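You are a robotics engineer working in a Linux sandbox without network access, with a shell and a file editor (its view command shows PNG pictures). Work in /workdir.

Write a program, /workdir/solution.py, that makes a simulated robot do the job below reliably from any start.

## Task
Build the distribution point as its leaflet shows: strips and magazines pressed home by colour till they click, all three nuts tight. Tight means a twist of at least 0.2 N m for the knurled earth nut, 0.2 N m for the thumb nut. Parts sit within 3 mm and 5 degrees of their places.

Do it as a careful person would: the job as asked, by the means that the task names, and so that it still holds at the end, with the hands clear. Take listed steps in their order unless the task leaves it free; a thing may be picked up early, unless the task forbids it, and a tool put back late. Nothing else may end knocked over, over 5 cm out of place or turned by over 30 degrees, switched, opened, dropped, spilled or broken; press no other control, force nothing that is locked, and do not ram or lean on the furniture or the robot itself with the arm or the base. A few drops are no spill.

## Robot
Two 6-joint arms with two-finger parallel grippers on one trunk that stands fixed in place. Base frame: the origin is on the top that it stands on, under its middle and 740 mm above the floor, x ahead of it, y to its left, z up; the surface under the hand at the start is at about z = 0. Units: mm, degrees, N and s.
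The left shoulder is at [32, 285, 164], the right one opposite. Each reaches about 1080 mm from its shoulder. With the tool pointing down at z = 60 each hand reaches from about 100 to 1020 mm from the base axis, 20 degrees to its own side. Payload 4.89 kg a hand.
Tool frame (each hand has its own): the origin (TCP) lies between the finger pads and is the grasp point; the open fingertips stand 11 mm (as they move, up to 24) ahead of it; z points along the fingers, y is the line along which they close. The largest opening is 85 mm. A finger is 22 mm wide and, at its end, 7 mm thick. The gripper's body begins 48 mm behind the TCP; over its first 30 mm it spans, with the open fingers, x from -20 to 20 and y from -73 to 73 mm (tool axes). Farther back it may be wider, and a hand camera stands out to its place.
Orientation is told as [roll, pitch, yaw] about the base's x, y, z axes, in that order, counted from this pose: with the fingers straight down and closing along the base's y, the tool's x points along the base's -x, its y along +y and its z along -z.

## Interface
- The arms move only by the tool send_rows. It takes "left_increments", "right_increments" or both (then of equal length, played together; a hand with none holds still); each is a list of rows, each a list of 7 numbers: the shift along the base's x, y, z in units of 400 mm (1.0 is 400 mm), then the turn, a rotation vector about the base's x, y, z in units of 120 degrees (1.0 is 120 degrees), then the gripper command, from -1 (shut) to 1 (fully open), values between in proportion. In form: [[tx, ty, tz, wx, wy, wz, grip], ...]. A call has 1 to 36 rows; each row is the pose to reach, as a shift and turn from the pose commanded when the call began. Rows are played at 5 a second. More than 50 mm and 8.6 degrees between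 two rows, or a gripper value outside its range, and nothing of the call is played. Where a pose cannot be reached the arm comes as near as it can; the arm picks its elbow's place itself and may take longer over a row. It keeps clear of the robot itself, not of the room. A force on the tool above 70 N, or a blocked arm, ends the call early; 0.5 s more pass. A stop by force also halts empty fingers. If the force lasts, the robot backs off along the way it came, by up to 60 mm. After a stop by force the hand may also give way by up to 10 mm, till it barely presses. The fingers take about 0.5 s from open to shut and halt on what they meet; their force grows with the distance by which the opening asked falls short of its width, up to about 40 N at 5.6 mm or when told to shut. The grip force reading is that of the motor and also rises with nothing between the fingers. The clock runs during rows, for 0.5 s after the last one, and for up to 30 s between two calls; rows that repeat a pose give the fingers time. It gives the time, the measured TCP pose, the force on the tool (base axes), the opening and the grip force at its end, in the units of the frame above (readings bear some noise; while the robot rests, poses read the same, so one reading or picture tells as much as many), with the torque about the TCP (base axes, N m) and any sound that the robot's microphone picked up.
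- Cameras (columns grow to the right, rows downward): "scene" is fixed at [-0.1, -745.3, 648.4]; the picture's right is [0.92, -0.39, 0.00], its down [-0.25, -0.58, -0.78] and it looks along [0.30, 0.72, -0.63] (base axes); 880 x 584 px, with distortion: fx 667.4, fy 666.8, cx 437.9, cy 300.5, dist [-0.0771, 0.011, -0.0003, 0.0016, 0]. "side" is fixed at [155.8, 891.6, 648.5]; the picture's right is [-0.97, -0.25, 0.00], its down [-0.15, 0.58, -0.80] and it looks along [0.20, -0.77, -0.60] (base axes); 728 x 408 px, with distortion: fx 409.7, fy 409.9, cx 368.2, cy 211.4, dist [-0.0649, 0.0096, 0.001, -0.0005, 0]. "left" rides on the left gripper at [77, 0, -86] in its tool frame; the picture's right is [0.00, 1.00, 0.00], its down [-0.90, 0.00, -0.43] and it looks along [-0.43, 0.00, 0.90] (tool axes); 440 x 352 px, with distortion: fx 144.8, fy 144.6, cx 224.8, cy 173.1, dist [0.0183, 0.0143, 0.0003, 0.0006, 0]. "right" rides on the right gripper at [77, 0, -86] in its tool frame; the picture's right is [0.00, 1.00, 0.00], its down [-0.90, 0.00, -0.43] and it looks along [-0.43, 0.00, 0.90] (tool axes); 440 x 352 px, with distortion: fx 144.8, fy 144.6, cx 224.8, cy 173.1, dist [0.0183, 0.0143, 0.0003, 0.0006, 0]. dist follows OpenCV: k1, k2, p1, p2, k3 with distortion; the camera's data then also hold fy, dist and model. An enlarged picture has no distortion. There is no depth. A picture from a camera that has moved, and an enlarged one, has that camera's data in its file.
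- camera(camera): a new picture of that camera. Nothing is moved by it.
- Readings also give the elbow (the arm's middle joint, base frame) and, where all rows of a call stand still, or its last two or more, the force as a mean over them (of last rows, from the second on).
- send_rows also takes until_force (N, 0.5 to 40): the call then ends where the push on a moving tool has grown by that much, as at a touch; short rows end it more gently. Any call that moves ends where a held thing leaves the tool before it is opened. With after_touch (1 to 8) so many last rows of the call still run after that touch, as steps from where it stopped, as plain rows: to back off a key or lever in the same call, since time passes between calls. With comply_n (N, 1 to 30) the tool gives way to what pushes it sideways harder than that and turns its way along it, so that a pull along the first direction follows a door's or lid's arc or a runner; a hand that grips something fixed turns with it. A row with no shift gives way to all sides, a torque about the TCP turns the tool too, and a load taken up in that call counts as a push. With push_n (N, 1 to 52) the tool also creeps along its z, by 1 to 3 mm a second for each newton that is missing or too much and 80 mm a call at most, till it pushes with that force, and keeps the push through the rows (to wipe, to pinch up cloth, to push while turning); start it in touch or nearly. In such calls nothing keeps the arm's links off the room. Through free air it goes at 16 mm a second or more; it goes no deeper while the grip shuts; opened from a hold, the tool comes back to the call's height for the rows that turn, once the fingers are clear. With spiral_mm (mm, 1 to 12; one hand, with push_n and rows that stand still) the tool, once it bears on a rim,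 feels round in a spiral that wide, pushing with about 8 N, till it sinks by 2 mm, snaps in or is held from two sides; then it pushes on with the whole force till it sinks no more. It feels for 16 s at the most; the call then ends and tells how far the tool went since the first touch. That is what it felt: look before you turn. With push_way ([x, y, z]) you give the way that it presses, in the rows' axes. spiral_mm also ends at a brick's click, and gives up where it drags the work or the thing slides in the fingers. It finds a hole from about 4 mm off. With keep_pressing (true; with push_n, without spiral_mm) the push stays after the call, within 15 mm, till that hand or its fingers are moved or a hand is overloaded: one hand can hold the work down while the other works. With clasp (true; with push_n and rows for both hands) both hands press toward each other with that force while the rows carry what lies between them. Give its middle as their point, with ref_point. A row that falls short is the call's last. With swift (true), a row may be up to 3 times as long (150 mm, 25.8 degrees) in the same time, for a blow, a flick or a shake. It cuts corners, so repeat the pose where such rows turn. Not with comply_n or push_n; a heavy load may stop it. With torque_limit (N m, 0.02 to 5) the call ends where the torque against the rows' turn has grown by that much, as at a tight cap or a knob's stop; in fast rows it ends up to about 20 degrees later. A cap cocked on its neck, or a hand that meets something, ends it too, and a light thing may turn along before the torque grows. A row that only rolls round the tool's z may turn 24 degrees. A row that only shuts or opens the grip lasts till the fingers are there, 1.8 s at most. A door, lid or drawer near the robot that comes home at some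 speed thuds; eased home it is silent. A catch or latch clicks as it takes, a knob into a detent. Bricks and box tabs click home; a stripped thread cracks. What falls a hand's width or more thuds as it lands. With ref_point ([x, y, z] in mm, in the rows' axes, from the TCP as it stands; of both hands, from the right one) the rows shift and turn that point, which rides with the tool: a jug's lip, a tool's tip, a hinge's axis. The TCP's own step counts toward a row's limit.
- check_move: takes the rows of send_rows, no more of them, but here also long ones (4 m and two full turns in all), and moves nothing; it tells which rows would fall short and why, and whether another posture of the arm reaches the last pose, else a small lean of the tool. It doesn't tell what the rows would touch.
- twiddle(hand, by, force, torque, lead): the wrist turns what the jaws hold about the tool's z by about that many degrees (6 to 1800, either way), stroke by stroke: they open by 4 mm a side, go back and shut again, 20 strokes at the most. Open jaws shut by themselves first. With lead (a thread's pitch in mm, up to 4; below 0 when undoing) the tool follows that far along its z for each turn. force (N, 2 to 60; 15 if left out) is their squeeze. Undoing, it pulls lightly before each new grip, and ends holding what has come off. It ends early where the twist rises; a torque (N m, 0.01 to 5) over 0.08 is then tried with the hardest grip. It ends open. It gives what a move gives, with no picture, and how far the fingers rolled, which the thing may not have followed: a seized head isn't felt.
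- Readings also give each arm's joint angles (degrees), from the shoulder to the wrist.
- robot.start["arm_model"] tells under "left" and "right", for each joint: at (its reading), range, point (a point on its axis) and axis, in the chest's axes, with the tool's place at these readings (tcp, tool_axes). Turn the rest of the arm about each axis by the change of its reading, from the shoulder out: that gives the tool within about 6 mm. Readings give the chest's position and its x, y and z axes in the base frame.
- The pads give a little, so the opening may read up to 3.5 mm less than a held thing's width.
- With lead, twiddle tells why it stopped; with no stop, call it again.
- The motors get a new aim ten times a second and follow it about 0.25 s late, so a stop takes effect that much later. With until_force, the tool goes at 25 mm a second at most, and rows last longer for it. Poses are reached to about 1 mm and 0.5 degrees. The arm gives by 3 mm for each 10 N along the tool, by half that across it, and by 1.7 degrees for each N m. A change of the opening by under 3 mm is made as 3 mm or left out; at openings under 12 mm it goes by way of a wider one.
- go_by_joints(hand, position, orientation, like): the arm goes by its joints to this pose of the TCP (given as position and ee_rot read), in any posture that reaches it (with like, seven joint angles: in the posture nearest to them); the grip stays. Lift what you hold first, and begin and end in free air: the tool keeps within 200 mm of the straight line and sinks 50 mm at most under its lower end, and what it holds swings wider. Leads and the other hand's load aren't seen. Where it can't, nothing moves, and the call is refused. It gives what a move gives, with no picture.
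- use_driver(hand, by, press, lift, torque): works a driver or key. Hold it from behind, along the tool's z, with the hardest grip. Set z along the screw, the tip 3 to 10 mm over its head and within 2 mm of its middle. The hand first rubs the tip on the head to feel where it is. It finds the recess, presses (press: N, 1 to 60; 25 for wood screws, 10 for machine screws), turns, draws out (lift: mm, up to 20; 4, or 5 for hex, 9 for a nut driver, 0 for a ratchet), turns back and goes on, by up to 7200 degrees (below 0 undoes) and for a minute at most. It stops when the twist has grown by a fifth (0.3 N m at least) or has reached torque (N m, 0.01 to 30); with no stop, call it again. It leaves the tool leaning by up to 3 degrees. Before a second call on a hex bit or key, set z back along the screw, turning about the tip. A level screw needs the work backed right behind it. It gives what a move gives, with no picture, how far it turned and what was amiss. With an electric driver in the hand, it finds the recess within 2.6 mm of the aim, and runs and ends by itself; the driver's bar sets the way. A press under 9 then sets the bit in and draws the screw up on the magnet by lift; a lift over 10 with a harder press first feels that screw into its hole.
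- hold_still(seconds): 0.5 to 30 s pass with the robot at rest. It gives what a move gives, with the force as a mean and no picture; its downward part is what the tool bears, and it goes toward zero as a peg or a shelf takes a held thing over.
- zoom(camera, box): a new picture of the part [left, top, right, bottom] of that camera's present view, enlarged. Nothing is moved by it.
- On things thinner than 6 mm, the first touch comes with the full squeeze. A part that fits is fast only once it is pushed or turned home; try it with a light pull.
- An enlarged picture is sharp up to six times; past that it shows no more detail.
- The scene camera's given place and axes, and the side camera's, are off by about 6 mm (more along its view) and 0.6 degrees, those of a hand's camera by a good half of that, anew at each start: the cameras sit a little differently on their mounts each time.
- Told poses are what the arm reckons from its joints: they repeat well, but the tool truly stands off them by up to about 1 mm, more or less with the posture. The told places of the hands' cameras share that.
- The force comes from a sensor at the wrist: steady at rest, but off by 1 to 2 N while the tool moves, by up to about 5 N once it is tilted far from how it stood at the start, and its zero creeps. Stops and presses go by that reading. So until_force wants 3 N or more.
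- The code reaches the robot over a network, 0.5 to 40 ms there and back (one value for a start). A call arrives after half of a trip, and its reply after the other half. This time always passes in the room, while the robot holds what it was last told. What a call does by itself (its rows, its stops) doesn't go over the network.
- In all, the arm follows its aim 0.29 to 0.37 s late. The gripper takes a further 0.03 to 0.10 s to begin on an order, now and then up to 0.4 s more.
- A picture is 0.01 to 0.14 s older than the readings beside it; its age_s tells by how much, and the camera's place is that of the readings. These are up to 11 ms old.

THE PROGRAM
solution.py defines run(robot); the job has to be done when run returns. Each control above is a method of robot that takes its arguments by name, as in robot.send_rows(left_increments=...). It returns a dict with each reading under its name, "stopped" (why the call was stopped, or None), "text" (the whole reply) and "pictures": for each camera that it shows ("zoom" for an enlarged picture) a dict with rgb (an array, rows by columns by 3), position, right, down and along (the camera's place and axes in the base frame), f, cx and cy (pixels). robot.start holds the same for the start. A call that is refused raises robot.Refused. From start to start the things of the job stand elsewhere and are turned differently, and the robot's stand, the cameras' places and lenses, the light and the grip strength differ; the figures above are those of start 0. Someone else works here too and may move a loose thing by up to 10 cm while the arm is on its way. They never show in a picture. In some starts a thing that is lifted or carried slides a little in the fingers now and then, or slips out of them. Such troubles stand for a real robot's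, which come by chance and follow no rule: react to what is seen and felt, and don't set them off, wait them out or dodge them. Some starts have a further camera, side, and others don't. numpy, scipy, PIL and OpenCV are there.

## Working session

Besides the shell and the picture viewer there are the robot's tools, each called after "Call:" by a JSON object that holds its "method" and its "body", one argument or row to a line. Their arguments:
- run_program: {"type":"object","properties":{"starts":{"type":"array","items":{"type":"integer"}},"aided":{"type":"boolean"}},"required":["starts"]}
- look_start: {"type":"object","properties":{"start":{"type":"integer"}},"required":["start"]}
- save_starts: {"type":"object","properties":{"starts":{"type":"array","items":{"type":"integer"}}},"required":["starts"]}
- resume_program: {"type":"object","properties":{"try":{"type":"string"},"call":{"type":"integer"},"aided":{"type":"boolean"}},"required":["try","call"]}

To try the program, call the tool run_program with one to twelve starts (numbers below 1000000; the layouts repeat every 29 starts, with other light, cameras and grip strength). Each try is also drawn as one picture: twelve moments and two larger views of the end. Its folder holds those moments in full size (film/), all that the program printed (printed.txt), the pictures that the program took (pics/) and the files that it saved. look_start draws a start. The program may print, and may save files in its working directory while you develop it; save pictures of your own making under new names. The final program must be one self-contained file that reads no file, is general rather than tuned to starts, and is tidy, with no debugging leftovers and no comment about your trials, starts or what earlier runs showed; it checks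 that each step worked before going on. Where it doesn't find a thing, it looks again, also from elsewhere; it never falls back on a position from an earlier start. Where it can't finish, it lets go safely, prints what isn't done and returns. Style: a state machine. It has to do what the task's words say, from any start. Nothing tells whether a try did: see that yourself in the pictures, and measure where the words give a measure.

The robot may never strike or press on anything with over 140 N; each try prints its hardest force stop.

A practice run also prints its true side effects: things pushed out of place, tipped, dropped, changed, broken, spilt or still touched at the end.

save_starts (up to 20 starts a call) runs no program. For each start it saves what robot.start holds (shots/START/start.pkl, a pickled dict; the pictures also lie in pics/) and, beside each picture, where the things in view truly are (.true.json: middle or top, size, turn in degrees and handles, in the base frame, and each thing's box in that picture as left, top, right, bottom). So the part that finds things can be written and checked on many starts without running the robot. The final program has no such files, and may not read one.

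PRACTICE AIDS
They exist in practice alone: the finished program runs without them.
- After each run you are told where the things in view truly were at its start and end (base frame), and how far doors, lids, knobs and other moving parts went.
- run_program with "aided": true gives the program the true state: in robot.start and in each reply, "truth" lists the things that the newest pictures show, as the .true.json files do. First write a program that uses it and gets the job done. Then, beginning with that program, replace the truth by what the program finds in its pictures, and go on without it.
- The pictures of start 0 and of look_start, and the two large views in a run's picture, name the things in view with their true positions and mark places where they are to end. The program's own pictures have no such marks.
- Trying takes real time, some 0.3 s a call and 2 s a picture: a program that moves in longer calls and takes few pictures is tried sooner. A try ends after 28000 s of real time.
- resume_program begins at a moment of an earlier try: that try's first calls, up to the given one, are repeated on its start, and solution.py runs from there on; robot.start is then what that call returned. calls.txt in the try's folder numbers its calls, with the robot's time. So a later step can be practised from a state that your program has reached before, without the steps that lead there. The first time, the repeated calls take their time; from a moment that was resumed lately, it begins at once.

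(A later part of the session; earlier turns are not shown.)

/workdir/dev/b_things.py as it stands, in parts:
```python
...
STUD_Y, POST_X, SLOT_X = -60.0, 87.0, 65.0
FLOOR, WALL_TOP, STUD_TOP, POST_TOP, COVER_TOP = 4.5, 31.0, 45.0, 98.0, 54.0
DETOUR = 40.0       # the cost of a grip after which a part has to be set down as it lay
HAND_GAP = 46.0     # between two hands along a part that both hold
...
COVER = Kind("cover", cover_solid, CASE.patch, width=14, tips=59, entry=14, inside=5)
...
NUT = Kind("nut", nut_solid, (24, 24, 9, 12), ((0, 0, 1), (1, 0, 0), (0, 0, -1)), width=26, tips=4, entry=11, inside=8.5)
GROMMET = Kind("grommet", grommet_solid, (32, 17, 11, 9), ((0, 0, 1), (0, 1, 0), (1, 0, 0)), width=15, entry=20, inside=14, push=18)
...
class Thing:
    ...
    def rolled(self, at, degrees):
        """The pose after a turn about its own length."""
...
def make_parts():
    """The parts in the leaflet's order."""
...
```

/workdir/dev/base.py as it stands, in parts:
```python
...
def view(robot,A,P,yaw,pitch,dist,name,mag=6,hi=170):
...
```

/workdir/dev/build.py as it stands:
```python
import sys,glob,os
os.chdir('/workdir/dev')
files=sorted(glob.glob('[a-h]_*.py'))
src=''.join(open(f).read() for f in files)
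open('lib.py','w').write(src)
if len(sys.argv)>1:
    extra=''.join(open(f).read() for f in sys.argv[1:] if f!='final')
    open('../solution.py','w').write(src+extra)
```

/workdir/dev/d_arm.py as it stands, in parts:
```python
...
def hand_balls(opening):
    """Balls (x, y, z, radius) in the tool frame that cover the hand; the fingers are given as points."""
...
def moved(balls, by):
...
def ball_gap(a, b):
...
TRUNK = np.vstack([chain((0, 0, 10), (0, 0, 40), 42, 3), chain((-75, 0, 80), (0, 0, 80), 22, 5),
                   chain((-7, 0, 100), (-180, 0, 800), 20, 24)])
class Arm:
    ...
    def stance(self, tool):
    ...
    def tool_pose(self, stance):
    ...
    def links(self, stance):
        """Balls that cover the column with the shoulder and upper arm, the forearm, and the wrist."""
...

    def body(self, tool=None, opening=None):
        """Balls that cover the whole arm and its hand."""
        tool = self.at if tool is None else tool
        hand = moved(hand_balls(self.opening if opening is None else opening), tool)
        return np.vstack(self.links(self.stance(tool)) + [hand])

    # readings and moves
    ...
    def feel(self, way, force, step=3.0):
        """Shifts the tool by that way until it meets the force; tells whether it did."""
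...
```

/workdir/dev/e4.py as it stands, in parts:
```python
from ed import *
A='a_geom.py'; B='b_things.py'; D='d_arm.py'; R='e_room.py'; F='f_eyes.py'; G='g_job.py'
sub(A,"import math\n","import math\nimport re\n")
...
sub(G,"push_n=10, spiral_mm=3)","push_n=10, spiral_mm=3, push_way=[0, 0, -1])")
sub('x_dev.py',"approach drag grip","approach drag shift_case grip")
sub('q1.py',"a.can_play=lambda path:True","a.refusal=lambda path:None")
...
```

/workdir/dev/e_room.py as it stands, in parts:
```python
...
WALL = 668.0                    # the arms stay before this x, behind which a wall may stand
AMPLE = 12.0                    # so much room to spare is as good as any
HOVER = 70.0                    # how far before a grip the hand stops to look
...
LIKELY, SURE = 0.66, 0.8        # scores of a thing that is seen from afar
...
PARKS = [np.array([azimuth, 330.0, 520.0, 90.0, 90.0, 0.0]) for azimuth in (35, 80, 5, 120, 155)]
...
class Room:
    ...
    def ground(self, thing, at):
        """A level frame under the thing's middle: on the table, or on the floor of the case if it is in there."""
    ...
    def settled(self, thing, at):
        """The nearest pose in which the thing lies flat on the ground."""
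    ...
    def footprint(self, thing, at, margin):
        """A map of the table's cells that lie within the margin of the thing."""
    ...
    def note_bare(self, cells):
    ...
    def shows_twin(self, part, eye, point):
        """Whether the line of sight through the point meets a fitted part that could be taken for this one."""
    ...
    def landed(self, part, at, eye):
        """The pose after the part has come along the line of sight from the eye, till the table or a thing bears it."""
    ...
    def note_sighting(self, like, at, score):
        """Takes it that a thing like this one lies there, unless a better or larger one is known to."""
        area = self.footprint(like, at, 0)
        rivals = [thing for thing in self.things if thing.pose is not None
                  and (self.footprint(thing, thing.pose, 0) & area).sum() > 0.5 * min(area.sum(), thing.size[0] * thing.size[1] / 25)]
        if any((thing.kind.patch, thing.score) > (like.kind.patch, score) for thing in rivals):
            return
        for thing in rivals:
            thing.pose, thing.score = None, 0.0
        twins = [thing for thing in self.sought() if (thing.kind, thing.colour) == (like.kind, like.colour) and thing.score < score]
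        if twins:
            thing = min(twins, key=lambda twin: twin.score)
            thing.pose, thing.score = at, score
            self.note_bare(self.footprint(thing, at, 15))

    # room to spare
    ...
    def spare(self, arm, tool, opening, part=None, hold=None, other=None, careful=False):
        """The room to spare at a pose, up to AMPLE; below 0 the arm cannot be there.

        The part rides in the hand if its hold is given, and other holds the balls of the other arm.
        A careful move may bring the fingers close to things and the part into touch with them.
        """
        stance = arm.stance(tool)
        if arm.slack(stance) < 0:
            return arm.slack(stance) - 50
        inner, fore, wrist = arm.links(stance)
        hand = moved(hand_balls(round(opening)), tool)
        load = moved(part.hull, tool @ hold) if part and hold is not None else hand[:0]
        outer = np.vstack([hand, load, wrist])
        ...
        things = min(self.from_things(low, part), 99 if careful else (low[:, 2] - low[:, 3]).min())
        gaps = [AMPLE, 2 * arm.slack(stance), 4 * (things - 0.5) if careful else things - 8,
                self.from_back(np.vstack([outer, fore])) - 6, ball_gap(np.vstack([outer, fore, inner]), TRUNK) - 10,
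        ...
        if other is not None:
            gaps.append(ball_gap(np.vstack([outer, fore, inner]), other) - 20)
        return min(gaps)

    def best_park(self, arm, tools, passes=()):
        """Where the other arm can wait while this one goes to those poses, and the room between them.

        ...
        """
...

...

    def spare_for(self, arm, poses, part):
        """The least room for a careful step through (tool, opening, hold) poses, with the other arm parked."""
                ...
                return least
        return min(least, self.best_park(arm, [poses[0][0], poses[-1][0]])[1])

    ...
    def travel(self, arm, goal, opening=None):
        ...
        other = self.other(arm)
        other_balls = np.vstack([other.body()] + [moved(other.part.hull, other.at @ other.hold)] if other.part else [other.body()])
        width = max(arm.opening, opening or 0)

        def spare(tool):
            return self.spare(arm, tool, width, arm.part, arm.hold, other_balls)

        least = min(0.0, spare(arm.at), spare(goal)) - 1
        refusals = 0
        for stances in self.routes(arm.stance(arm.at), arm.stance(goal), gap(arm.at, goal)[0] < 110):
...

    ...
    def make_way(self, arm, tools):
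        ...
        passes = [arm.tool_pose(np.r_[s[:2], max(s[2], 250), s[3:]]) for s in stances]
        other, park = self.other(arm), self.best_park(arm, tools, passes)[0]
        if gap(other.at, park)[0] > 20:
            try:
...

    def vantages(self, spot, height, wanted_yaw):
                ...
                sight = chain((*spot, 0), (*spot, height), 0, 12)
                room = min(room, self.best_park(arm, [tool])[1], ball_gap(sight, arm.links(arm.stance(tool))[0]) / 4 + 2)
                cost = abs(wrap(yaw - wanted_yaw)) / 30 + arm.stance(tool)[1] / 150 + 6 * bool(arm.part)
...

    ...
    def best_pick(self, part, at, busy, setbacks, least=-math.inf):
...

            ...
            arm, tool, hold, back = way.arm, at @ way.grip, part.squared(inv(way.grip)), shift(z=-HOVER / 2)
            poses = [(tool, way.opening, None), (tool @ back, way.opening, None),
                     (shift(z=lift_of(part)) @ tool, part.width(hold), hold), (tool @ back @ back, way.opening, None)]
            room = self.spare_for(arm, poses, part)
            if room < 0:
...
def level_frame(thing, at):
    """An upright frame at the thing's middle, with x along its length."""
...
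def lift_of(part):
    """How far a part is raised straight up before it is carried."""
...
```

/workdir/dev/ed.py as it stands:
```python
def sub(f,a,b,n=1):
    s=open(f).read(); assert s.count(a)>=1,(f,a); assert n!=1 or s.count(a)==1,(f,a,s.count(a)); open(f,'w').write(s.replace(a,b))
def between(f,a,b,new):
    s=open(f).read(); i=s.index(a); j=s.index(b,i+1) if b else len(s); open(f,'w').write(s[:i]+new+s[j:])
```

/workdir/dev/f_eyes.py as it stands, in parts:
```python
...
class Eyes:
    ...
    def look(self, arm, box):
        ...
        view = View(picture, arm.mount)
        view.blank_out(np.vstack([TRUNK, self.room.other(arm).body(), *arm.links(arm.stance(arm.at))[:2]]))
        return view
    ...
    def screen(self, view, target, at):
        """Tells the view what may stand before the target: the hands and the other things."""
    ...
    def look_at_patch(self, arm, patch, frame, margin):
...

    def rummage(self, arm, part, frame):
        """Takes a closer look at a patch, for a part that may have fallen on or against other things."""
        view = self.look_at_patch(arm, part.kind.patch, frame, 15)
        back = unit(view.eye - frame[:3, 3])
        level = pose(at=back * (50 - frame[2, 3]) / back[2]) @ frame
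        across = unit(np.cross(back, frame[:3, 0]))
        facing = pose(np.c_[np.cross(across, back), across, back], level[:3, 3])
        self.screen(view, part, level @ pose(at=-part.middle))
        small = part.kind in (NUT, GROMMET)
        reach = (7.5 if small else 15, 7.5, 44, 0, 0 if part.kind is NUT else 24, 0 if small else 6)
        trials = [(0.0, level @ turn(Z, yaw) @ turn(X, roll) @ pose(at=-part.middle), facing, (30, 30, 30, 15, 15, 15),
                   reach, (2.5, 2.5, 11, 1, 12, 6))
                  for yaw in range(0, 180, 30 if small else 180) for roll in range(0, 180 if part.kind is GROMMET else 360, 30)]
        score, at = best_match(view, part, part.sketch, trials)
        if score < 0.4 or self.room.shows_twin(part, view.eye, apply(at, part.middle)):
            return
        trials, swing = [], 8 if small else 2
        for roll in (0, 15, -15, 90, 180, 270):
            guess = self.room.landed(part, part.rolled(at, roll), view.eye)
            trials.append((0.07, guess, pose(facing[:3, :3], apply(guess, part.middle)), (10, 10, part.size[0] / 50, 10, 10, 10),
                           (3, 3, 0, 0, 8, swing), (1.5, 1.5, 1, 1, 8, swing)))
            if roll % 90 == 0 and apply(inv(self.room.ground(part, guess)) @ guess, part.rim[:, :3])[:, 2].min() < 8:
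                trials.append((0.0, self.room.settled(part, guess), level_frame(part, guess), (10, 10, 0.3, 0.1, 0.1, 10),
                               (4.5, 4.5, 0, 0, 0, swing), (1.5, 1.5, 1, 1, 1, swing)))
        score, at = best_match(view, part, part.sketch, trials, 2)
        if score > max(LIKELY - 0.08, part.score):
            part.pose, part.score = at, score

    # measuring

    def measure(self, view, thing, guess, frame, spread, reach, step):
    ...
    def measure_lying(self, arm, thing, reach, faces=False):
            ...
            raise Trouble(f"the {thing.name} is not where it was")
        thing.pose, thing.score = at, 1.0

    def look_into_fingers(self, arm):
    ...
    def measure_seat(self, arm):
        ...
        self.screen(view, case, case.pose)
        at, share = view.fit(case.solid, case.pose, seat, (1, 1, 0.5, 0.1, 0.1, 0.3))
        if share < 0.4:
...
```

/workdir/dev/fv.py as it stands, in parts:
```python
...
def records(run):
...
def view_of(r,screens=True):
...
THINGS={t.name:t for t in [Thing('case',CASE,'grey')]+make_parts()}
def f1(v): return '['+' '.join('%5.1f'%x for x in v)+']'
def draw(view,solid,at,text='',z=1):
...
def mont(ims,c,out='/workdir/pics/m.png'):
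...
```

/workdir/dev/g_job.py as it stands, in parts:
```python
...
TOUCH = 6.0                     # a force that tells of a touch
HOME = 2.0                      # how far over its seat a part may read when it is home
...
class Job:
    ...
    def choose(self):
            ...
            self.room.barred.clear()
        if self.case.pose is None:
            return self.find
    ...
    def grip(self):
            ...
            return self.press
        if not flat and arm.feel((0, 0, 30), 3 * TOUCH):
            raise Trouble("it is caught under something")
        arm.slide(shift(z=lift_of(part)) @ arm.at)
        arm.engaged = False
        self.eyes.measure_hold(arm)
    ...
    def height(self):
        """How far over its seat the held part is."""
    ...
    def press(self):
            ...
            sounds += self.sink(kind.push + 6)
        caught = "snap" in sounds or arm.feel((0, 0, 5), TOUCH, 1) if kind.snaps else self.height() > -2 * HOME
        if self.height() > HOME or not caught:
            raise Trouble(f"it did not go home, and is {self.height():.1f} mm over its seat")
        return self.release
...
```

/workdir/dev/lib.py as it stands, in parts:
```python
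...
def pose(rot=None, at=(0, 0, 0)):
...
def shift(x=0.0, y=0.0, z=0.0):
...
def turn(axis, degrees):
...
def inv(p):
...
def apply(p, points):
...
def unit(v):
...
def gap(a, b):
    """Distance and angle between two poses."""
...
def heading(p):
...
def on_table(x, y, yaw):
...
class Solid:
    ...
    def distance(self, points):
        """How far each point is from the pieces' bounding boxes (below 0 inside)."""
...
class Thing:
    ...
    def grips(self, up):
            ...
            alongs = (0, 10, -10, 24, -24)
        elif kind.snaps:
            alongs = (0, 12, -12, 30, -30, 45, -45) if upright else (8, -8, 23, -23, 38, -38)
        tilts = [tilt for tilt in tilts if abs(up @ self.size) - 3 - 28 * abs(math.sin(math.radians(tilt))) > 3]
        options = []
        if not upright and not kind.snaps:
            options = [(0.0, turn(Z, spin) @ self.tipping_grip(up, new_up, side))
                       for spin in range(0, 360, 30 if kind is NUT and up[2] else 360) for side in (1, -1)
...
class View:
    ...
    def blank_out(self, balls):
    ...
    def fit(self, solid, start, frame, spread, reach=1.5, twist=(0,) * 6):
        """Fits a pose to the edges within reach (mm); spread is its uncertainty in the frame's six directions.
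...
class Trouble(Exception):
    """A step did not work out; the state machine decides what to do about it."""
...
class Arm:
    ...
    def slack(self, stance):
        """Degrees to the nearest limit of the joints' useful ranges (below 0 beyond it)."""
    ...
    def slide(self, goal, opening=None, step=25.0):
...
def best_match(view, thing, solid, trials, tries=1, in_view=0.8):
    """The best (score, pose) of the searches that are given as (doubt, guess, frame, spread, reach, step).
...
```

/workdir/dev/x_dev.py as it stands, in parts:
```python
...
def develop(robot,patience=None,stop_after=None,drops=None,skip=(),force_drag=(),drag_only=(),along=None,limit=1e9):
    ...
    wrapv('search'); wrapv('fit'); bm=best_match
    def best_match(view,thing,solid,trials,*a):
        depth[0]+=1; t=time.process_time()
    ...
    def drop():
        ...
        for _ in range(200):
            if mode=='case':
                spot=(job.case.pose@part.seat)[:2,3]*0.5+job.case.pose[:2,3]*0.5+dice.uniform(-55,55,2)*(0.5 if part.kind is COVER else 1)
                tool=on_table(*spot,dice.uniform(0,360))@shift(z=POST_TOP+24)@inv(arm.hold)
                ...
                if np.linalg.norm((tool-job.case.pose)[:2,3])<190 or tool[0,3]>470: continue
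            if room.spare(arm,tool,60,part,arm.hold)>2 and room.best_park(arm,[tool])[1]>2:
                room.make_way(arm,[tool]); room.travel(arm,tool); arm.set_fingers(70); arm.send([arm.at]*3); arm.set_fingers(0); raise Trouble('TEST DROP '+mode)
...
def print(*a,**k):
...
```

```bash
cd /workdir/dev; cat > e5.py <<'E'
from ed import *
# the load counts when the other arm is parked
sub('d_arm.py','''    def body(self, tool=None, opening=None):
        """Balls that cover the whole arm and its hand."""
        tool = self.at if tool is None else tool
        hand = moved(hand_balls(self.opening if opening is None else opening), tool)
        return np.vstack(self.links(self.stance(tool)) + [hand])
''','''    def body(self, tool, opening, part=None, hold=None):
        """Balls that cover the whole arm and its hand, and the part in it if a hold is given."""
        load = [moved(part.hull, tool @ hold)] if part and hold is not None else []
        return np.vstack([*self.links(self.stance(tool)), moved(hand_balls(round(opening)), tool), *load])
''')
sub('f_eyes.py','''        view.blank_out(np.vstack([TRUNK, self.room.other(arm).body(), *arm.links(arm.stance(arm.at))[:2]]))''',
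'''        other = self.room.other(arm)
        view.blank_out(np.vstack([TRUNK, other.body(other.at, other.opening), *arm.links(arm.stance(arm.at))[:2]]))''')
between('e_room.py','    def best_park(self, arm, tools, passes=()):','    def spare_for(','''    def best_park(self, arm, tools, part, hold, passes=()):
        """Where the other arm can wait while this one takes the part to those poses, and the room between them.

        If it can be, it also waits clear of the poses that this one passes.
        """
        def rooms_from(poses):
            balls = np.vstack([arm.body(tool, 40, part, hold) for tool in poses])
            return np.array([min(AMPLE, ball_gap(balls, other.body(park, 50)) - APART) for park in parks])

        other = self.other(arm)
        parks = [other.tool_pose(park) for park in PARKS]
        rooms = rooms_from(tools)
        bonus = 5 * np.array([gap(park, other.at)[0] < 20 for park in parks]) + 15 * (rooms_from(passes) > 0 if passes else 0)
        best = np.argmax(rooms + bonus * (rooms > 4))
        return parks[best], rooms[best]

''')
sub('e_room.py','''        return min(least, self.best_park(arm, [poses[0][0], poses[-1][0]])[1])''','''        return min(least, self.best_park(arm, [poses[0][0], poses[-1][0]], part, poses[0][2])[1])''')
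sub('e_room.py','self.best_park(arm, tools, passes)[0]','self.best_park(arm, tools, arm.part, arm.hold, passes)[0]')
sub('e_room.py','self.best_park(arm, [tool])[1]','self.best_park(arm, [tool], arm.part, arm.hold)[1]')
sub('x_dev.py','room.best_park(arm,[tool])[1]','room.best_park(arm,[tool],part,arm.hold)[1]')
sub('e_room.py','other) - 20)','other) - APART)')
sub('e_room.py','AMPLE = 12.0 ','APART = 18.0                    # the least distance between the two arms\nAMPLE = 12.0 ')
sub('e_room.py','''        other_balls = np.vstack([other.body()] + [moved(other.part.hull, other.at @ other.hold)] if other.part else [other.body()])
        width = max(arm.opening, opening or 0)

        def spare(tool):
            return self.spare(arm, tool, width, arm.part, arm.hold, other_balls)

        least = min(0.0, spare(arm.at), spare(goal)) - 1
''','''        width = max(arm.opening, opening or 0)

        def spare(tool, balls=other.body(other.at, other.opening, other.part, other.hold)):
            return self.spare(arm, tool, width, arm.part, arm.hold, balls)

        least = min(0.0, spare(arm.at), spare(goal, None)) - 2
''')
sub('e_room.py','''            poses = [(tool, way.opening, None), (tool @ back, way.opening, None),
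                     (shift(z=lift_of(part)) @ tool, part.width(hold), hold), (tool @ back @ back, way.opening, None)]
''','''            poses = [(tool, way.opening, hold), (tool @ back, way.opening, None),
                     (shift(z=lift_of(part)) @ tool, part.width(hold), hold), (tool @ back @ back, way.opening, None)]
''')
# sightings
sub('e_room.py','''        """Takes it that a thing like this one lies there, unless a better or larger one is known to."""
        area = self.footprint(like, at, 0)
''','''        """Takes it that a thing like this one lies there, unless a better or larger one is known to, or a leaflet."""
        area = self.footprint(like, at, 0)
        if score < SURE and (area & (self.cells[..., 0] > self.foot + 60)).any():
            return
''')
sub('e_room.py','''            thing = min(twins, key=lambda twin: twin.score)
            thing.pose, thing.score = at, score
            self.note_bare(self.footprint(thing, at, 15))
''','''            self.note_pose(min(twins, key=lambda twin: twin.score), at, score)

    def note_pose(self, thing, at, score):
        thing.pose, thing.score = at, score
        if score >= SURE:
            self.note_bare(self.footprint(thing, at, 15))
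''')
sub('f_eyes.py','        thing.pose, thing.score = at, 1.0\n','        room.note_pose(thing, at, 1.0)\n')
sub('f_eyes.py','view.fit(case.solid, case.pose, seat, (1, 1, 0.5, 0.1, 0.1, 0.3))','view.fit(case.solid, self.room.settled(case, case.pose), seat, (1, 1, 0.5, 0.1, 0.1, 0.3))')
sub('g_job.py','''        caught = "snap" in sounds or arm.feel((0, 0, 5), TOUCH, 1) if kind.snaps else self.height() > -2 * HOME
        if self.height() > HOME or not caught:
''','''        if kind.snaps:
            home = self.height() < HOME and ("snap" in sounds or arm.feel((0, 0, 5), TOUCH, 1))
        else:
            home = abs(self.height()) < 2 * HOME
        if not home:
''')
E
python3 e5.py; python3 build.py; grep -n "\.body(" *.py | grep -v "^lib\|^e5\|^q7\|^x[0-9]" | cut -c1-170; cat t14.py | head -30
```

```text
e_room.py:181:            balls = np.vstack([arm.body(tool, 40, part, hold) for tool in poses])
e_room.py:182:            return np.array([min(AMPLE, ball_gap(balls, other.body(park, 50)) - APART) for park in parks])
e_room.py:227:        def spare(tool, balls=other.body(other.at, other.opening, other.part, other.hold)):
e_room.py:418:            apart = ball_gap(giver.body(given, giving), taker.body(taken, taking))
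f_eyes.py:64:        view.blank_out(np.vstack([TRUNK, other.body(other.at, other.opening), *arm.links(arm.stance(arm.at))[:2]]))
p3.py:12:        v.blank_out(np.vstack([TRUNK,o.body(),*A[side].links(A[side].stance(A[side].at))[:2]]))
q2.py:9:    T=path[k]; st=a.stance(T); inner,fore,wrist=a.links(st); hand=moved(hand_balls(36),T); ob=R.other(a).body(oat,round(oop))
t7.py:7:    b=R.body(); i=(b[:,0]+b[:,3]).argmax(); print(i,f1(b[i]),b[i,0]+b[i,3])
from fv import *
import time
for run in sys.argv[1:]:
  for r in records(run):
    if r['caller']!='measure_lying' or r['name']=='case' or r['q']<0.5: continue
    if r['kind']=='match': tr=r['args'][0][0]
    else: tr=(0,r['start'],r['frame'],*r['args'][:3])
    if tr[4][0]<12 or tr[4][2]: continue
    th=THINGS[r['name']]; v=view_of(r); t=time.process_time()
    at=r['at']; tr=(th.doubt(at[2]),at,level_frame(th,at),*tr[3:])
    g=level_frame(th,at); g[2,3]=0
    q0,a0=best_match(v,th,th.solid,[tr],3,0.3)
    others=[x for x in rest_trials(th,g,th.kind.rests,12,0.05) if np.abs(x[1][2,:3]@at[2,:3]-1)>0.5 and not (th.kind is GROMMET and abs(x[1][2,:3]@at[2,:3])>0.5)]
    if not others: continue
    q1,a1=best_match(v,th,th.solid,others,3,0.3)
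    n0,n1=(0.12*math.log(1+len(v.outline(th.solid,a,0)[0])) for a in (a0,a1))
    m=q0+n0-q1-n1
    if m<0.08: print(run,r['k'],r['name'],'q %.2f other %.2f margin %.2f'%(q0,q1,m),f1(a0[2,:3]),f1(a1[2,:3]),'cpu %.1f'%(time.process_time()-t),flush=True)
```

```bash
cd /workdir/dev; cat > e5.py <<'E'
from ed import *
sub('e_room.py','''poses = [(tool, way.opening, hold), (tool @ back, way.opening, None),''','''poses = [(tool, way.opening, None), (tool @ back, way.opening, None),''')
sub('e_room.py','''        return min(least, self.best_park(arm, [poses[0][0], poses[-1][0]], part, poses[0][2])[1])''',
'''        hold = next((hold for _, _, hold in poses if hold is not None), None)
        return min(least, self.best_park(arm, [poses[0][0], poses[-1][0]], part, hold)[1])''')
E
python3 e5.py; python3 build.py
cat > t15.py <<'E'
from fv import *
import time
R=records('025_start48'); th=THINGS['cover']; ims=[]
for r in R:
    if r['k'] in (185,188,198,207,216,223) and r['caller']=='rummage':
        v=view_of(r); tr=r['args'][0]; level=tr[0][1]@pose(at=th.middle); facing=tr[0][2]
        print(r['k'],f1(level[:3,3]),round(heading(level)),f1(v.eye))
        t=time.process_time()
        trials=[(0.0,level@turn(Z,yaw)@turn(X,roll)@pose(at=-th.middle),facing,(30,30,30,15,15,15),(15,15,44,0,24,6),(2.5,2.5,11,1,8,6)) for yaw in (0,90) for roll in range(-24,25,8)]
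        q,at=best_match(v,th,th.sketch,trials)
        print('   ',round(q,2),f1(apply(at,th.middle)),round(heading(at),1),f1(at[2,:3]),round(time.process_time()-t,1))
        ims.append(draw(v,th.sketch,at,f"{r['k']} {q:.2f}"))
mont(ims,3)
E
python3 t15.py
```

```text
185 [300.4 -75.7  50.0] 30 [285.7 -237.6 328.7]
    0.38 [307.0 -64.7  70.6] 24.8 [ -0.1  -0.3   1.0] 14.9
188 [300.5 -92.1  50.0] 23 [286.7 -238.6 328.9]
    0.43 [299.7 -68.2  13.1] 116.2 [  0.0   0.3   1.0] 12.6
198 [310.0 -55.0  50.0] 30 [244.8 -99.1 569.0]
    0.69 [293.2 -49.8  47.5] 25.1 [  0.1  -0.3   1.0] 14.3
207 [314.6 -69.1  50.0] 30 [244.7 -350.0 569.2]
    0.43 [311.6 -36.0  14.8] 27.5 [  0.1  -0.4   0.9] 15.5
216 [321.7 -45.2  50.0] 120 [246.3 149.9 568.5]
    0.64 [305.7 -45.4  62.3] -153.7 [ -0.0   0.3   1.0] 14.9
223 [382.0  -3.4  50.0] 90 [245.5 400.4 568.3]
    0.31 [401.3 -41.4  28.2] 88.5 [ -0.1  -0.4   0.9] 16.6
```

View /workdir/pics/m.png

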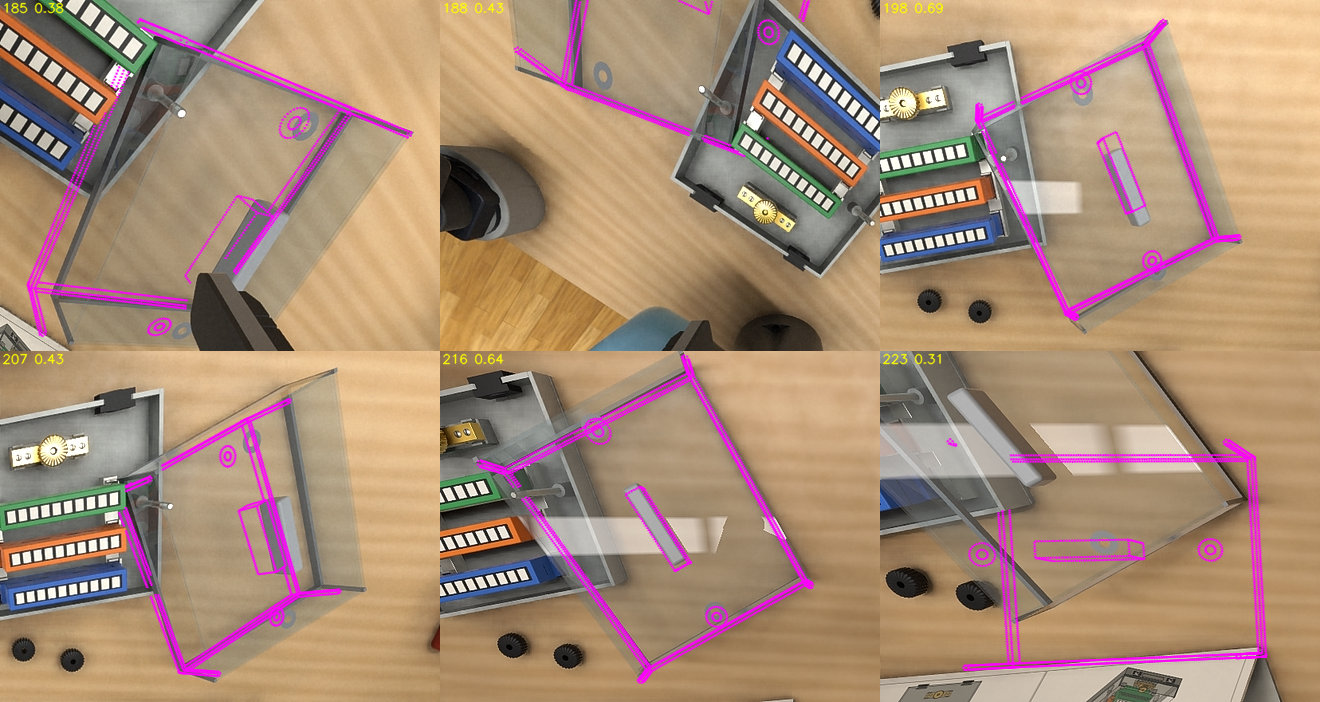

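```bash
cd /workdir/dev; cat > t15.py <<'E'
from fv import *
import time
R=records('025_start48'); th=THINGS['cover']; ims=[]
for r in R:
    if r['k'] in (185,188,198,207,216) and r['caller']=='rummage':
        v=view_of(r); tr=r['args'][0]; level=tr[0][1]@pose(at=th.middle); facing=tr[0][2]
        t=time.process_time()
        trials=[(0.0,level@turn(Z,yaw)@turn(X,roll)@pose(at=-th.middle),facing,(30,30,30,15,15,15),(30,30,33,0,24,6),(5,5,11,1,8,6)) for yaw in (0,90) for roll in range(-24,25,8)]
        q,at=best_match(v,th,th.sketch,trials)
        print(r['k'],round(q,2),f1(apply(at,th.middle)),round(heading(at),1),f1(at[2,:3]),round(time.process_time()-t,1))
        for it in range(2):
            fr=pose(facing[:3,:3],apply(at,th.middle))
            q,at=best_match(v,th,th.sketch,[(0.0,at,fr,(30,30,30,15,15,15),(12,12,12,8,8,3),(3,3,6,4,4,3))],3)
            print('   ',round(q,2),f1(apply(at,th.middle)),round(heading(at),1),f1(at[2,:3]),round(time.process_time()-t,1))
        ims.append(draw(v,th.sketch,at,f"{r['k']} {q:.2f}"))
mont(ims,3)
E
python3 t15.py
```

```text
185 0.51 [294.6 -45.4  56.5] 27.1 [  0.1  -0.3   1.0] 14.2
    0.84 [300.1 -47.9  62.7] 26.6 [  0.0  -0.3   1.0] 16.6
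    0.84 [300.1 -47.9  62.7] 26.6 [  0.0  -0.3   1.0] 18.9
188 0.48 [309.7 -74.4  71.0] 25.2 [  0.0  -0.1   1.0] 12.7
    0.6 [312.7 -76.2  69.6] 26.2 [ -0.0  -0.1   1.0] 15.0
    0.58 [309.9 -70.7  77.8] 26.3 [  0.0  -0.2   1.0] 17.0
198 0.68 [301.8 -47.2  58.0] 25.4 [  0.0  -0.3   1.0] 13.6
    0.73 [298.3 -49.3  59.6] 27.5 [  0.1  -0.3   1.0] 16.2
    0.74 [298.6 -49.1  59.8] 27.3 [  0.1  -0.3   1.0] 18.7
207 0.52 [302.2 -36.8  46.6] 22.4 [  0.1  -0.3   1.0] 14.1
    0.75 [300.5 -47.9  61.4] 26.5 [  0.0  -0.3   1.0] 16.5
    0.75 [300.5 -47.9  61.4] 26.5 [  0.0  -0.3   1.0] 18.9
216 0.71 [301.0 -46.6  61.0] -152.1 [ -0.0   0.3   1.0] 14.2
    0.72 [301.6 -46.5  60.5] -152.6 [  0.0   0.3   1.0] 16.7
    0.75 [305.2 -45.7  63.9] -154.3 [  0.1   0.3   1.0] 19.0
```

```bash
cd /workdir/dev; cat > e5.py <<'E'
from ed import *
between('f_eyes.py','    def rummage(self, arm, part, frame):','    # measuring','''    def rummage(self, arm, part, frame):
        """Takes a closer look at a patch, for a part that may have fallen on or against other things."""
        view = self.look_at_patch(arm, part.kind.patch, frame, 35 if part.kind is COVER else 15)
        back = unit(view.eye - frame[:3, 3])
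        level = pose(at=back * (50 - frame[2, 3]) / back[2]) @ frame
        across = unit(np.cross(back, frame[:3, 0]))
        facing = np.c_[np.cross(across, back), across, back]
        self.screen(view, part, level @ pose(at=-part.middle))
        score, at = best_match(view, part, part.sketch, fallen_trials(part, level, facing))
        if score < 0.4 or self.room.shows_twin(part, view.eye, apply(at, part.middle)):
            return
        score, at = best_match(view, part, part.sketch, self.landed_trials(part, at, view.eye, facing), 2)
        if score > max(LIKELY - 0.08, part.score):
            part.pose, part.score = at, score

    def landed_trials(self, part, at, eye, facing):
        """The finer searches for a fallen part that is seen about there, as it may lie on what is under it."""
        if part.kind is COVER:
            return [(0.07, at, pose(facing, apply(at, part.middle)), (30, 30, 30, 15, 15, 15), (12, 12, 12, 8, 8, 3), (3, 3, 6, 4, 4, 3))]
        trials, swing = [], 8 if part.kind in (NUT, GROMMET) else 2
        for roll in (0, 15, -15, 90, 180, 270):
            guess = self.room.landed(part, part.rolled(at, roll), eye)
            trials.append((0.07, guess, pose(facing, apply(guess, part.middle)), (10, 10, part.size[0] / 50, 10, 10, 10),
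                           (3, 3, 0, 0, 8, swing), (1.5, 1.5, 1, 1, 8, swing)))
            if roll % 90 == 0 and apply(inv(self.room.ground(part, guess)) @ guess, part.rim[:, :3])[:, 2].min() < 8:
                trials.append((0.0, self.room.settled(part, guess), level_frame(part, guess), (10, 10, 0.3, 0.1, 0.1, 10),
                               (4.5, 4.5, 0, 0, 0, swing), (1.5, 1.5, 1, 1, 1, swing)))
        return trials

''')
sub('f_eyes.py','def best_match(view,','''def fallen_trials(part, level, facing):
    """The searches for a part that lies any way up with its middle near the line of sight, which is the z of facing."""
    yaws, rolls, reach, step = (0,), range(0, 360, 30), (15, 7.5, 44, 0, 24, 6), (2.5, 2.5, 11, 1, 12, 6)
    if part.kind is COVER:
        yaws, rolls, reach, step = (0, 90), range(-24, 25, 8), (30, 30, 33, 0, 24, 6), (5, 5, 11, 1, 8, 6)
    elif part.kind is GROMMET:
        yaws, rolls, reach = range(0, 180, 30), range(0, 180, 30), (7.5, 7.5, 44, 0, 24, 0)
    elif part.kind is NUT:
        yaws, reach = range(0, 180, 30), (7.5, 7.5, 44, 0, 0, 0)
    return [(0.0, level @ turn(Z, yaw) @ turn(X, roll) @ pose(at=-part.middle), pose(facing, level[:3, 3]),
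             (30, 30, 30, 15, 15, 15), reach, step) for yaw in yaws for roll in rolls]


def best_match(view,''')
sub('e_room.py','''        gaps = [AMPLE, 2 * arm.slack(stance),''','''        if len(load) and not careful:
            things = min(things, part.block.distance(apply(inv(tool @ hold) @ self.case_or_far(), POST_TIPS)).min())
        gaps = [AMPLE, 2 * arm.slack(stance),''')
sub('e_room.py','self.case_or_far()','self.case.pose')
sub('e_room.py','if len(load) and not careful:','if len(load) and not careful and self.case.pose is not None:')
sub('b_things.py','DETOUR = 40.0 ','POST_TIPS = [(POST_X, 0, POST_TOP), (-POST_X, 0, POST_TOP)]\nDETOUR = 40.0 ')
sub('g_job.py','''        if not flat and arm.feel((0, 0, 30), 3 * TOUCH):
            raise Trouble("it is caught under something")
        arm.slide(shift(z=lift_of(part)) @ arm.at)
''','''        if flat:
            arm.slide(shift(z=lift_of(part)) @ arm.at)
        elif arm.feel((0, 0, HOVER + 10), 3 * TOUCH):
            raise Trouble("it is caught under something")
''')
sub('x_dev.py','''            if mode=='case':
''','''            if mode=='path':
                share=dice.uniform(0.25,0.8)
                tool=on_table(*(share*job.case.pose[:2,3]+(1-share)*arm.at[:2,3]),heading(arm.at@arm.hold)+dice.uniform(-30,30))@shift(z=POST_TOP+15)@inv(arm.hold)
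            elif mode=='case':
''')
E
python3 e5.py; python3 build.py; cat > x_run.py <<'E'
def run(robot):
    names=[p.name for p in make_parts()]
    develop(robot,patience=40,skip=[n for n in names if n!='cover'],drops=lambda p,d:'path',limit=500)
E
python3 build.py x_dev.py x_run.py; (python3 q1.py 0 20 19 16 > /tmp/qa.txt 2>&1 &)
```

```text
(no output)
```

Call:
{"method": "run_program", "body": {
  "starts": [19,1,7,14]
}}

```text
start 19: the program ran to its end; ended at 385 s after 249 calls; force stops 0; side effects: none; picture: runs/027_start19/film.png
truly, at the start (base frame, mm): distribution case middle [287.0, -236.0, 49.0], turned -82.0 degrees; cable grommet middle [476.0, -408.0, 10.0], turned -160.0 degrees; cable grommet middle [474.0, -496.0, 10.0], turned -133.0 degrees; earth bar middle [582.0, -487.0, 6.0], turned -16.0 degrees; case cover middle [295.0, 69.0, 38.0], turned -71.0 degrees; terminal strip middle [419.0, -468.0, 16.0], turned -88.0 degrees; arrester magazine middle [176.0, -621.0, 11.0], turned -178.0 degrees; terminal strip middle [211.0, -469.0, 10.0], turned 65.0 degrees; arrester magazine middle [332.0, -558.0, 14.0], turned 27.0 degrees; terminal strip middle [293.0, -438.0, 16.0], turned -94.0 degrees; arrester magazine middle [347.0, -672.0, 11.0], turned 16.0 degrees; knurled earth nut middle [467.0, -334.0, 8.0], turned 65.0 degrees; thumb nut middle [443.0, -198.0, 8.0], turned 104.0 degrees; thumb nut middle [430.0, -256.0, 8.0], turned 104.0 degrees; white kit box lid flap middle [150.0, -911.0, 1.0], turned to 0.0 degrees (shut 90.0, open 0.0); white kit box right lid wing middle [259.0, -1020.0, 1.0], turned to 0.0 degrees (shut 90.0, open 0.0)
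truly, at the end (base frame, mm): distribution case middle [287.0, -236.0, 49.0], turned -82.0 degrees; cable grommet middle [476.0, -408.0, 10.0], turned -160.0 degrees; cable grommet middle [474.0, -496.0, 10.0], turned -133.0 degrees; earth bar middle [582.0, -487.0, 6.0], turned -16.0 degrees; case cover middle [287.0, -237.0, 70.0], turned -82.0 degrees; terminal strip middle [419.0, -468.0, 16.0], turned -88.0 degrees; arrester magazine middle [176.0, -621.0, 11.0], turned -178.0 degrees; terminal strip middle [211.0, -469.0, 10.0], turned 65.0 degrees; arrester magazine middle [332.0, -558.0, 14.0], turned 27.0 degrees; terminal strip middle [293.0, -438.0, 16.0], turned -94.0 degrees; arrester magazine middle [347.0, -672.0, 11.0], turned 16.0 degrees; knurled earth nut middle [467.0, -334.0, 8.0], turned 65.0 degrees; thumb nut middle [443.0, -198.0, 8.0], turned 104.0 degrees; thumb nut middle [430.0, -256.0, 8.0], turned 104.0 degrees; knurled cover nut middle [299.0, 525.0, 70.0], turned -90.0 degrees; coil cover middle [299.0, 525.0, 38.0], turned -90.0 degrees
truly, parts that move: white kit box lid flap turns from 90 (shut) to 0 (open) degrees: 0 at the start, 0 to 0 on the way, 0 at the end; white kit box right lid wing turns from 90 (shut) to 0 (open) degrees: 0 at the start, 0 to 0 on the way, 0 at the end
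[t=84 call=101 carry] cover: TEST DROP path
end t 385.5 calls 249

start 1: the program ran to its end; ended at 231 s after 164 calls; force stops 0; side effects: none; picture: runs/027_start1/film.png
truly, at the start (base frame, mm): distribution case middle [312.0, 66.0, 49.0], turned -96.0 degrees; cable grommet middle [496.0, -134.0, 10.0], turned -36.0 degrees; cable grommet middle [133.0, 36.0, 10.0], turned 124.0 degrees; earth bar middle [419.0, -240.0, 6.0], turned 23.0 degrees; case cover middle [283.0, 363.0, 38.0], turned -141.0 degrees; terminal strip middle [419.0, -138.0, 16.0], turned -78.0 degrees; arrester magazine middle [377.0, -294.0, 14.0], turned -5.0 degrees; terminal strip middle [155.0, -186.0, 10.0], turned 169.0 degrees; arrester magazine middle [227.0, -261.0, 14.0], turned 10.0 degrees; terminal strip middle [261.0, -141.0, 16.0], turned -98.0 degrees; arrester magazine middle [387.0, -437.0, 11.0], turned -150.0 degrees; knurled earth nut middle [474.0, -55.0, 8.0], turned 70.0 degrees; thumb nut middle [472.0, 213.0, 8.0], turned -125.0 degrees; thumb nut middle [470.0, 42.0, 8.0], turned -123.0 degrees; distribution point leaflet middle [631.0, 94.0, 133.0], turned -90.0 degrees
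truly, at the end (base frame, mm): distribution case middle [312.0, 66.0, 49.0], turned -96.0 degrees; cable grommet middle [496.0, -134.0, 10.0], turned -36.0 degrees; cable grommet middle [133.0, 36.0, 10.0], turned 124.0 degrees; earth bar middle [419.0, -240.0, 6.0], turned 23.0 degrees; case cover middle [313.0, 66.0, 70.0], turned 85.0 degrees; terminal strip middle [419.0, -138.0, 16.0], turned -78.0 degrees; arrester magazine middle [377.0, -294.0, 14.0], turned -5.0 degrees; terminal strip middle [155.0, -186.0, 10.0], turned 169.0 degrees; arrester magazine middle [227.0, -261.0, 14.0], turned 10.0 degrees; terminal strip middle [261.0, -141.0, 16.0], turned -98.0 degrees; arrester magazine middle [387.0, -437.0, 11.0], turned -150.0 degrees; knurled earth nut middle [474.0, -55.0, 8.0], turned 70.0 degrees; thumb nut middle [472.0, 213.0, 8.0], turned -125.0 degrees; thumb nut middle [470.0, 42.0, 8.0], turned -123.0 degrees; scrap tray middle [385.0, 585.0, 13.0], turned -93.0 degrees
[t=98 call=100 carry] cover: TEST DROP path
end t 231.1 calls 164

start 7: the program ran to its end; ended at 143 s after 139 calls; force stops 0; side effects: none; picture: runs/027_start7/film.png
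truly, at the start (base frame, mm): distribution case middle [330.0, 65.0, 49.0], turned -90.0 degrees; cable grommet middle [473.0, 125.0, 10.0], turned -116.0 degrees; cable grommet middle [152.0, 2.0, 10.0], turned 70.0 degrees; earth bar middle [126.0, -261.0, 6.0], turned -167.0 degrees; case cover middle [274.0, 382.0, 38.0], turned -174.0 degrees; terminal strip middle [444.0, -113.0, 10.0], turned 164.0 degrees; arrester magazine middle [245.0, -333.0, 14.0], turned 14.0 degrees; terminal strip middle [165.0, -158.0, 10.0], turned 90.0 degrees; arrester magazine middle [407.0, -274.0, 14.0], turned 31.0 degrees; terminal strip middle [275.0, -180.0, 10.0], turned 141.0 degrees; arrester magazine middle [285.0, -445.0, 11.0], turned -70.0 degrees; knurled earth nut middle [477.0, -49.0, 8.0], turned 87.0 degrees; thumb nut middle [477.0, 187.0, 8.0], turned -153.0 degrees; thumb nut middle [481.0, 62.0, 8.0], turned 76.0 degrees; distribution point leaflet middle [631.0, 73.0, 133.0], turned -89.0 degrees
truly, at the end (base frame, mm): distribution case middle [330.0, 65.0, 49.0], turned -90.0 degrees; cable grommet middle [473.0, 125.0, 10.0], turned -116.0 degrees; cable grommet middle [152.0, 2.0, 10.0], turned 70.0 degrees; earth bar middle [126.0, -261.0, 6.0], turned -167.0 degrees; case cover middle [330.0, 64.0, 70.0], turned -90.0 degrees; terminal strip middle [444.0, -113.0, 10.0], turned 164.0 degrees; arrester magazine middle [245.0, -333.0, 14.0], turned 14.0 degrees; terminal strip middle [165.0, -158.0, 10.0], turned 90.0 degrees; arrester magazine middle [407.0, -274.0, 14.0], turned 31.0 degrees; terminal strip middle [275.0, -180.0, 10.0], turned 141.0 degrees; arrester magazine middle [285.0, -445.0, 11.0], turned -70.0 degrees; knurled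 earth nut middle [477.0, -49.0, 8.0], turned 87.0 degrees; thumb nut middle [477.0, 187.0, 8.0], turned -153.0 degrees; thumb nut middle [481.0, 62.0, 8.0], turned 76.0 degrees; scrap tray middle [385.0, 585.0, 13.0], turned -93.0 degrees
[t=100 call=118 carry] cover: no free way was found for the left arm
end t 143.4 calls 139

start 14: the program ran to its end; ended at 219 s after 212 calls; force stops 0; side effects: none; picture: runs/027_start14/film.png
truly, at the start (base frame, mm): distribution case middle [296.0, -79.0, 49.0], turned -5.0 degrees; cable grommet middle [326.0, -363.0, 10.0], turned 29.0 degrees; cable grommet middle [280.0, -597.0, 10.0], turned -84.0 degrees; earth bar middle [532.0, -543.0, 6.0], turned 20.0 degrees; case cover middle [188.0, 177.0, 38.0], turned -90.0 degrees; terminal strip middle [386.0, -341.0, 16.0], turned -87.0 degrees; arrester magazine middle [311.0, -518.0, 14.0], turned -23.0 degrees; terminal strip middle [90.0, -175.0, 10.0], turned -98.0 degrees; arrester magazine middle [262.0, -433.0, 14.0], turned 1.0 degrees; terminal strip middle [259.0, -267.0, 16.0], turned -97.0 degrees; arrester magazine middle [407.0, -638.0, 11.0], turned 174.0 degrees; knurled earth nut middle [453.0, -195.0, 8.0], turned -65.0 degrees; thumb nut middle [458.0, -72.0, 8.0], turned 12.0 degrees; thumb nut middle [389.0, -236.0, 8.0], turned 89.0 degrees; distribution point leaflet middle [628.0, -133.0, 133.0], turned -91.0 degrees; white kit box right lid wing middle [259.0, -920.0, 1.0], turned to 0.0 degrees (shut 90.0, open 0.0)
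truly, at the end (base frame, mm): distribution case middle [296.0, -79.0, 49.0], turned -5.0 degrees; cable grommet middle [326.0, -363.0, 10.0], turned 29.0 degrees; cable grommet middle [280.0, -597.0, 10.0], turned -84.0 degrees; earth bar middle [532.0, -543.0, 6.0], turned 20.0 degrees; case cover middle [296.0, -80.0, 70.0], turned 176.0 degrees; terminal strip middle [386.0, -341.0, 16.0], turned -87.0 degrees; arrester magazine middle [311.0, -518.0, 14.0], turned -23.0 degrees; terminal strip middle [90.0, -175.0, 10.0], turned -98.0 degrees; arrester magazine middle [262.0, -433.0, 14.0], turned 1.0 degrees; terminal strip middle [259.0, -267.0, 16.0], turned -97.0 degrees; arrester magazine middle [407.0, -638.0, 11.0], turned 174.0 degrees; knurled earth nut middle [453.0, -195.0, 8.0], turned -65.0 degrees; thumb nut middle [458.0, -72.0, 8.0], turned 12.0 degrees; thumb nut middle [389.0, -236.0, 8.0], turned 89.0 degrees; knurled cover nut middle [299.0, 625.0, 70.0], turned -90.0 degrees; coil cover middle [299.0, 625.0, 38.0], turned -90.0 degrees
truly, parts that move: white kit box right lid wing turns from 90 (shut) to 0 (open) degrees: 0 at the start, 0 to 0 on the way, 0 at the end
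[t=124 call=154 carry] cover: TEST DROP path
end t 219.1 calls 212
```

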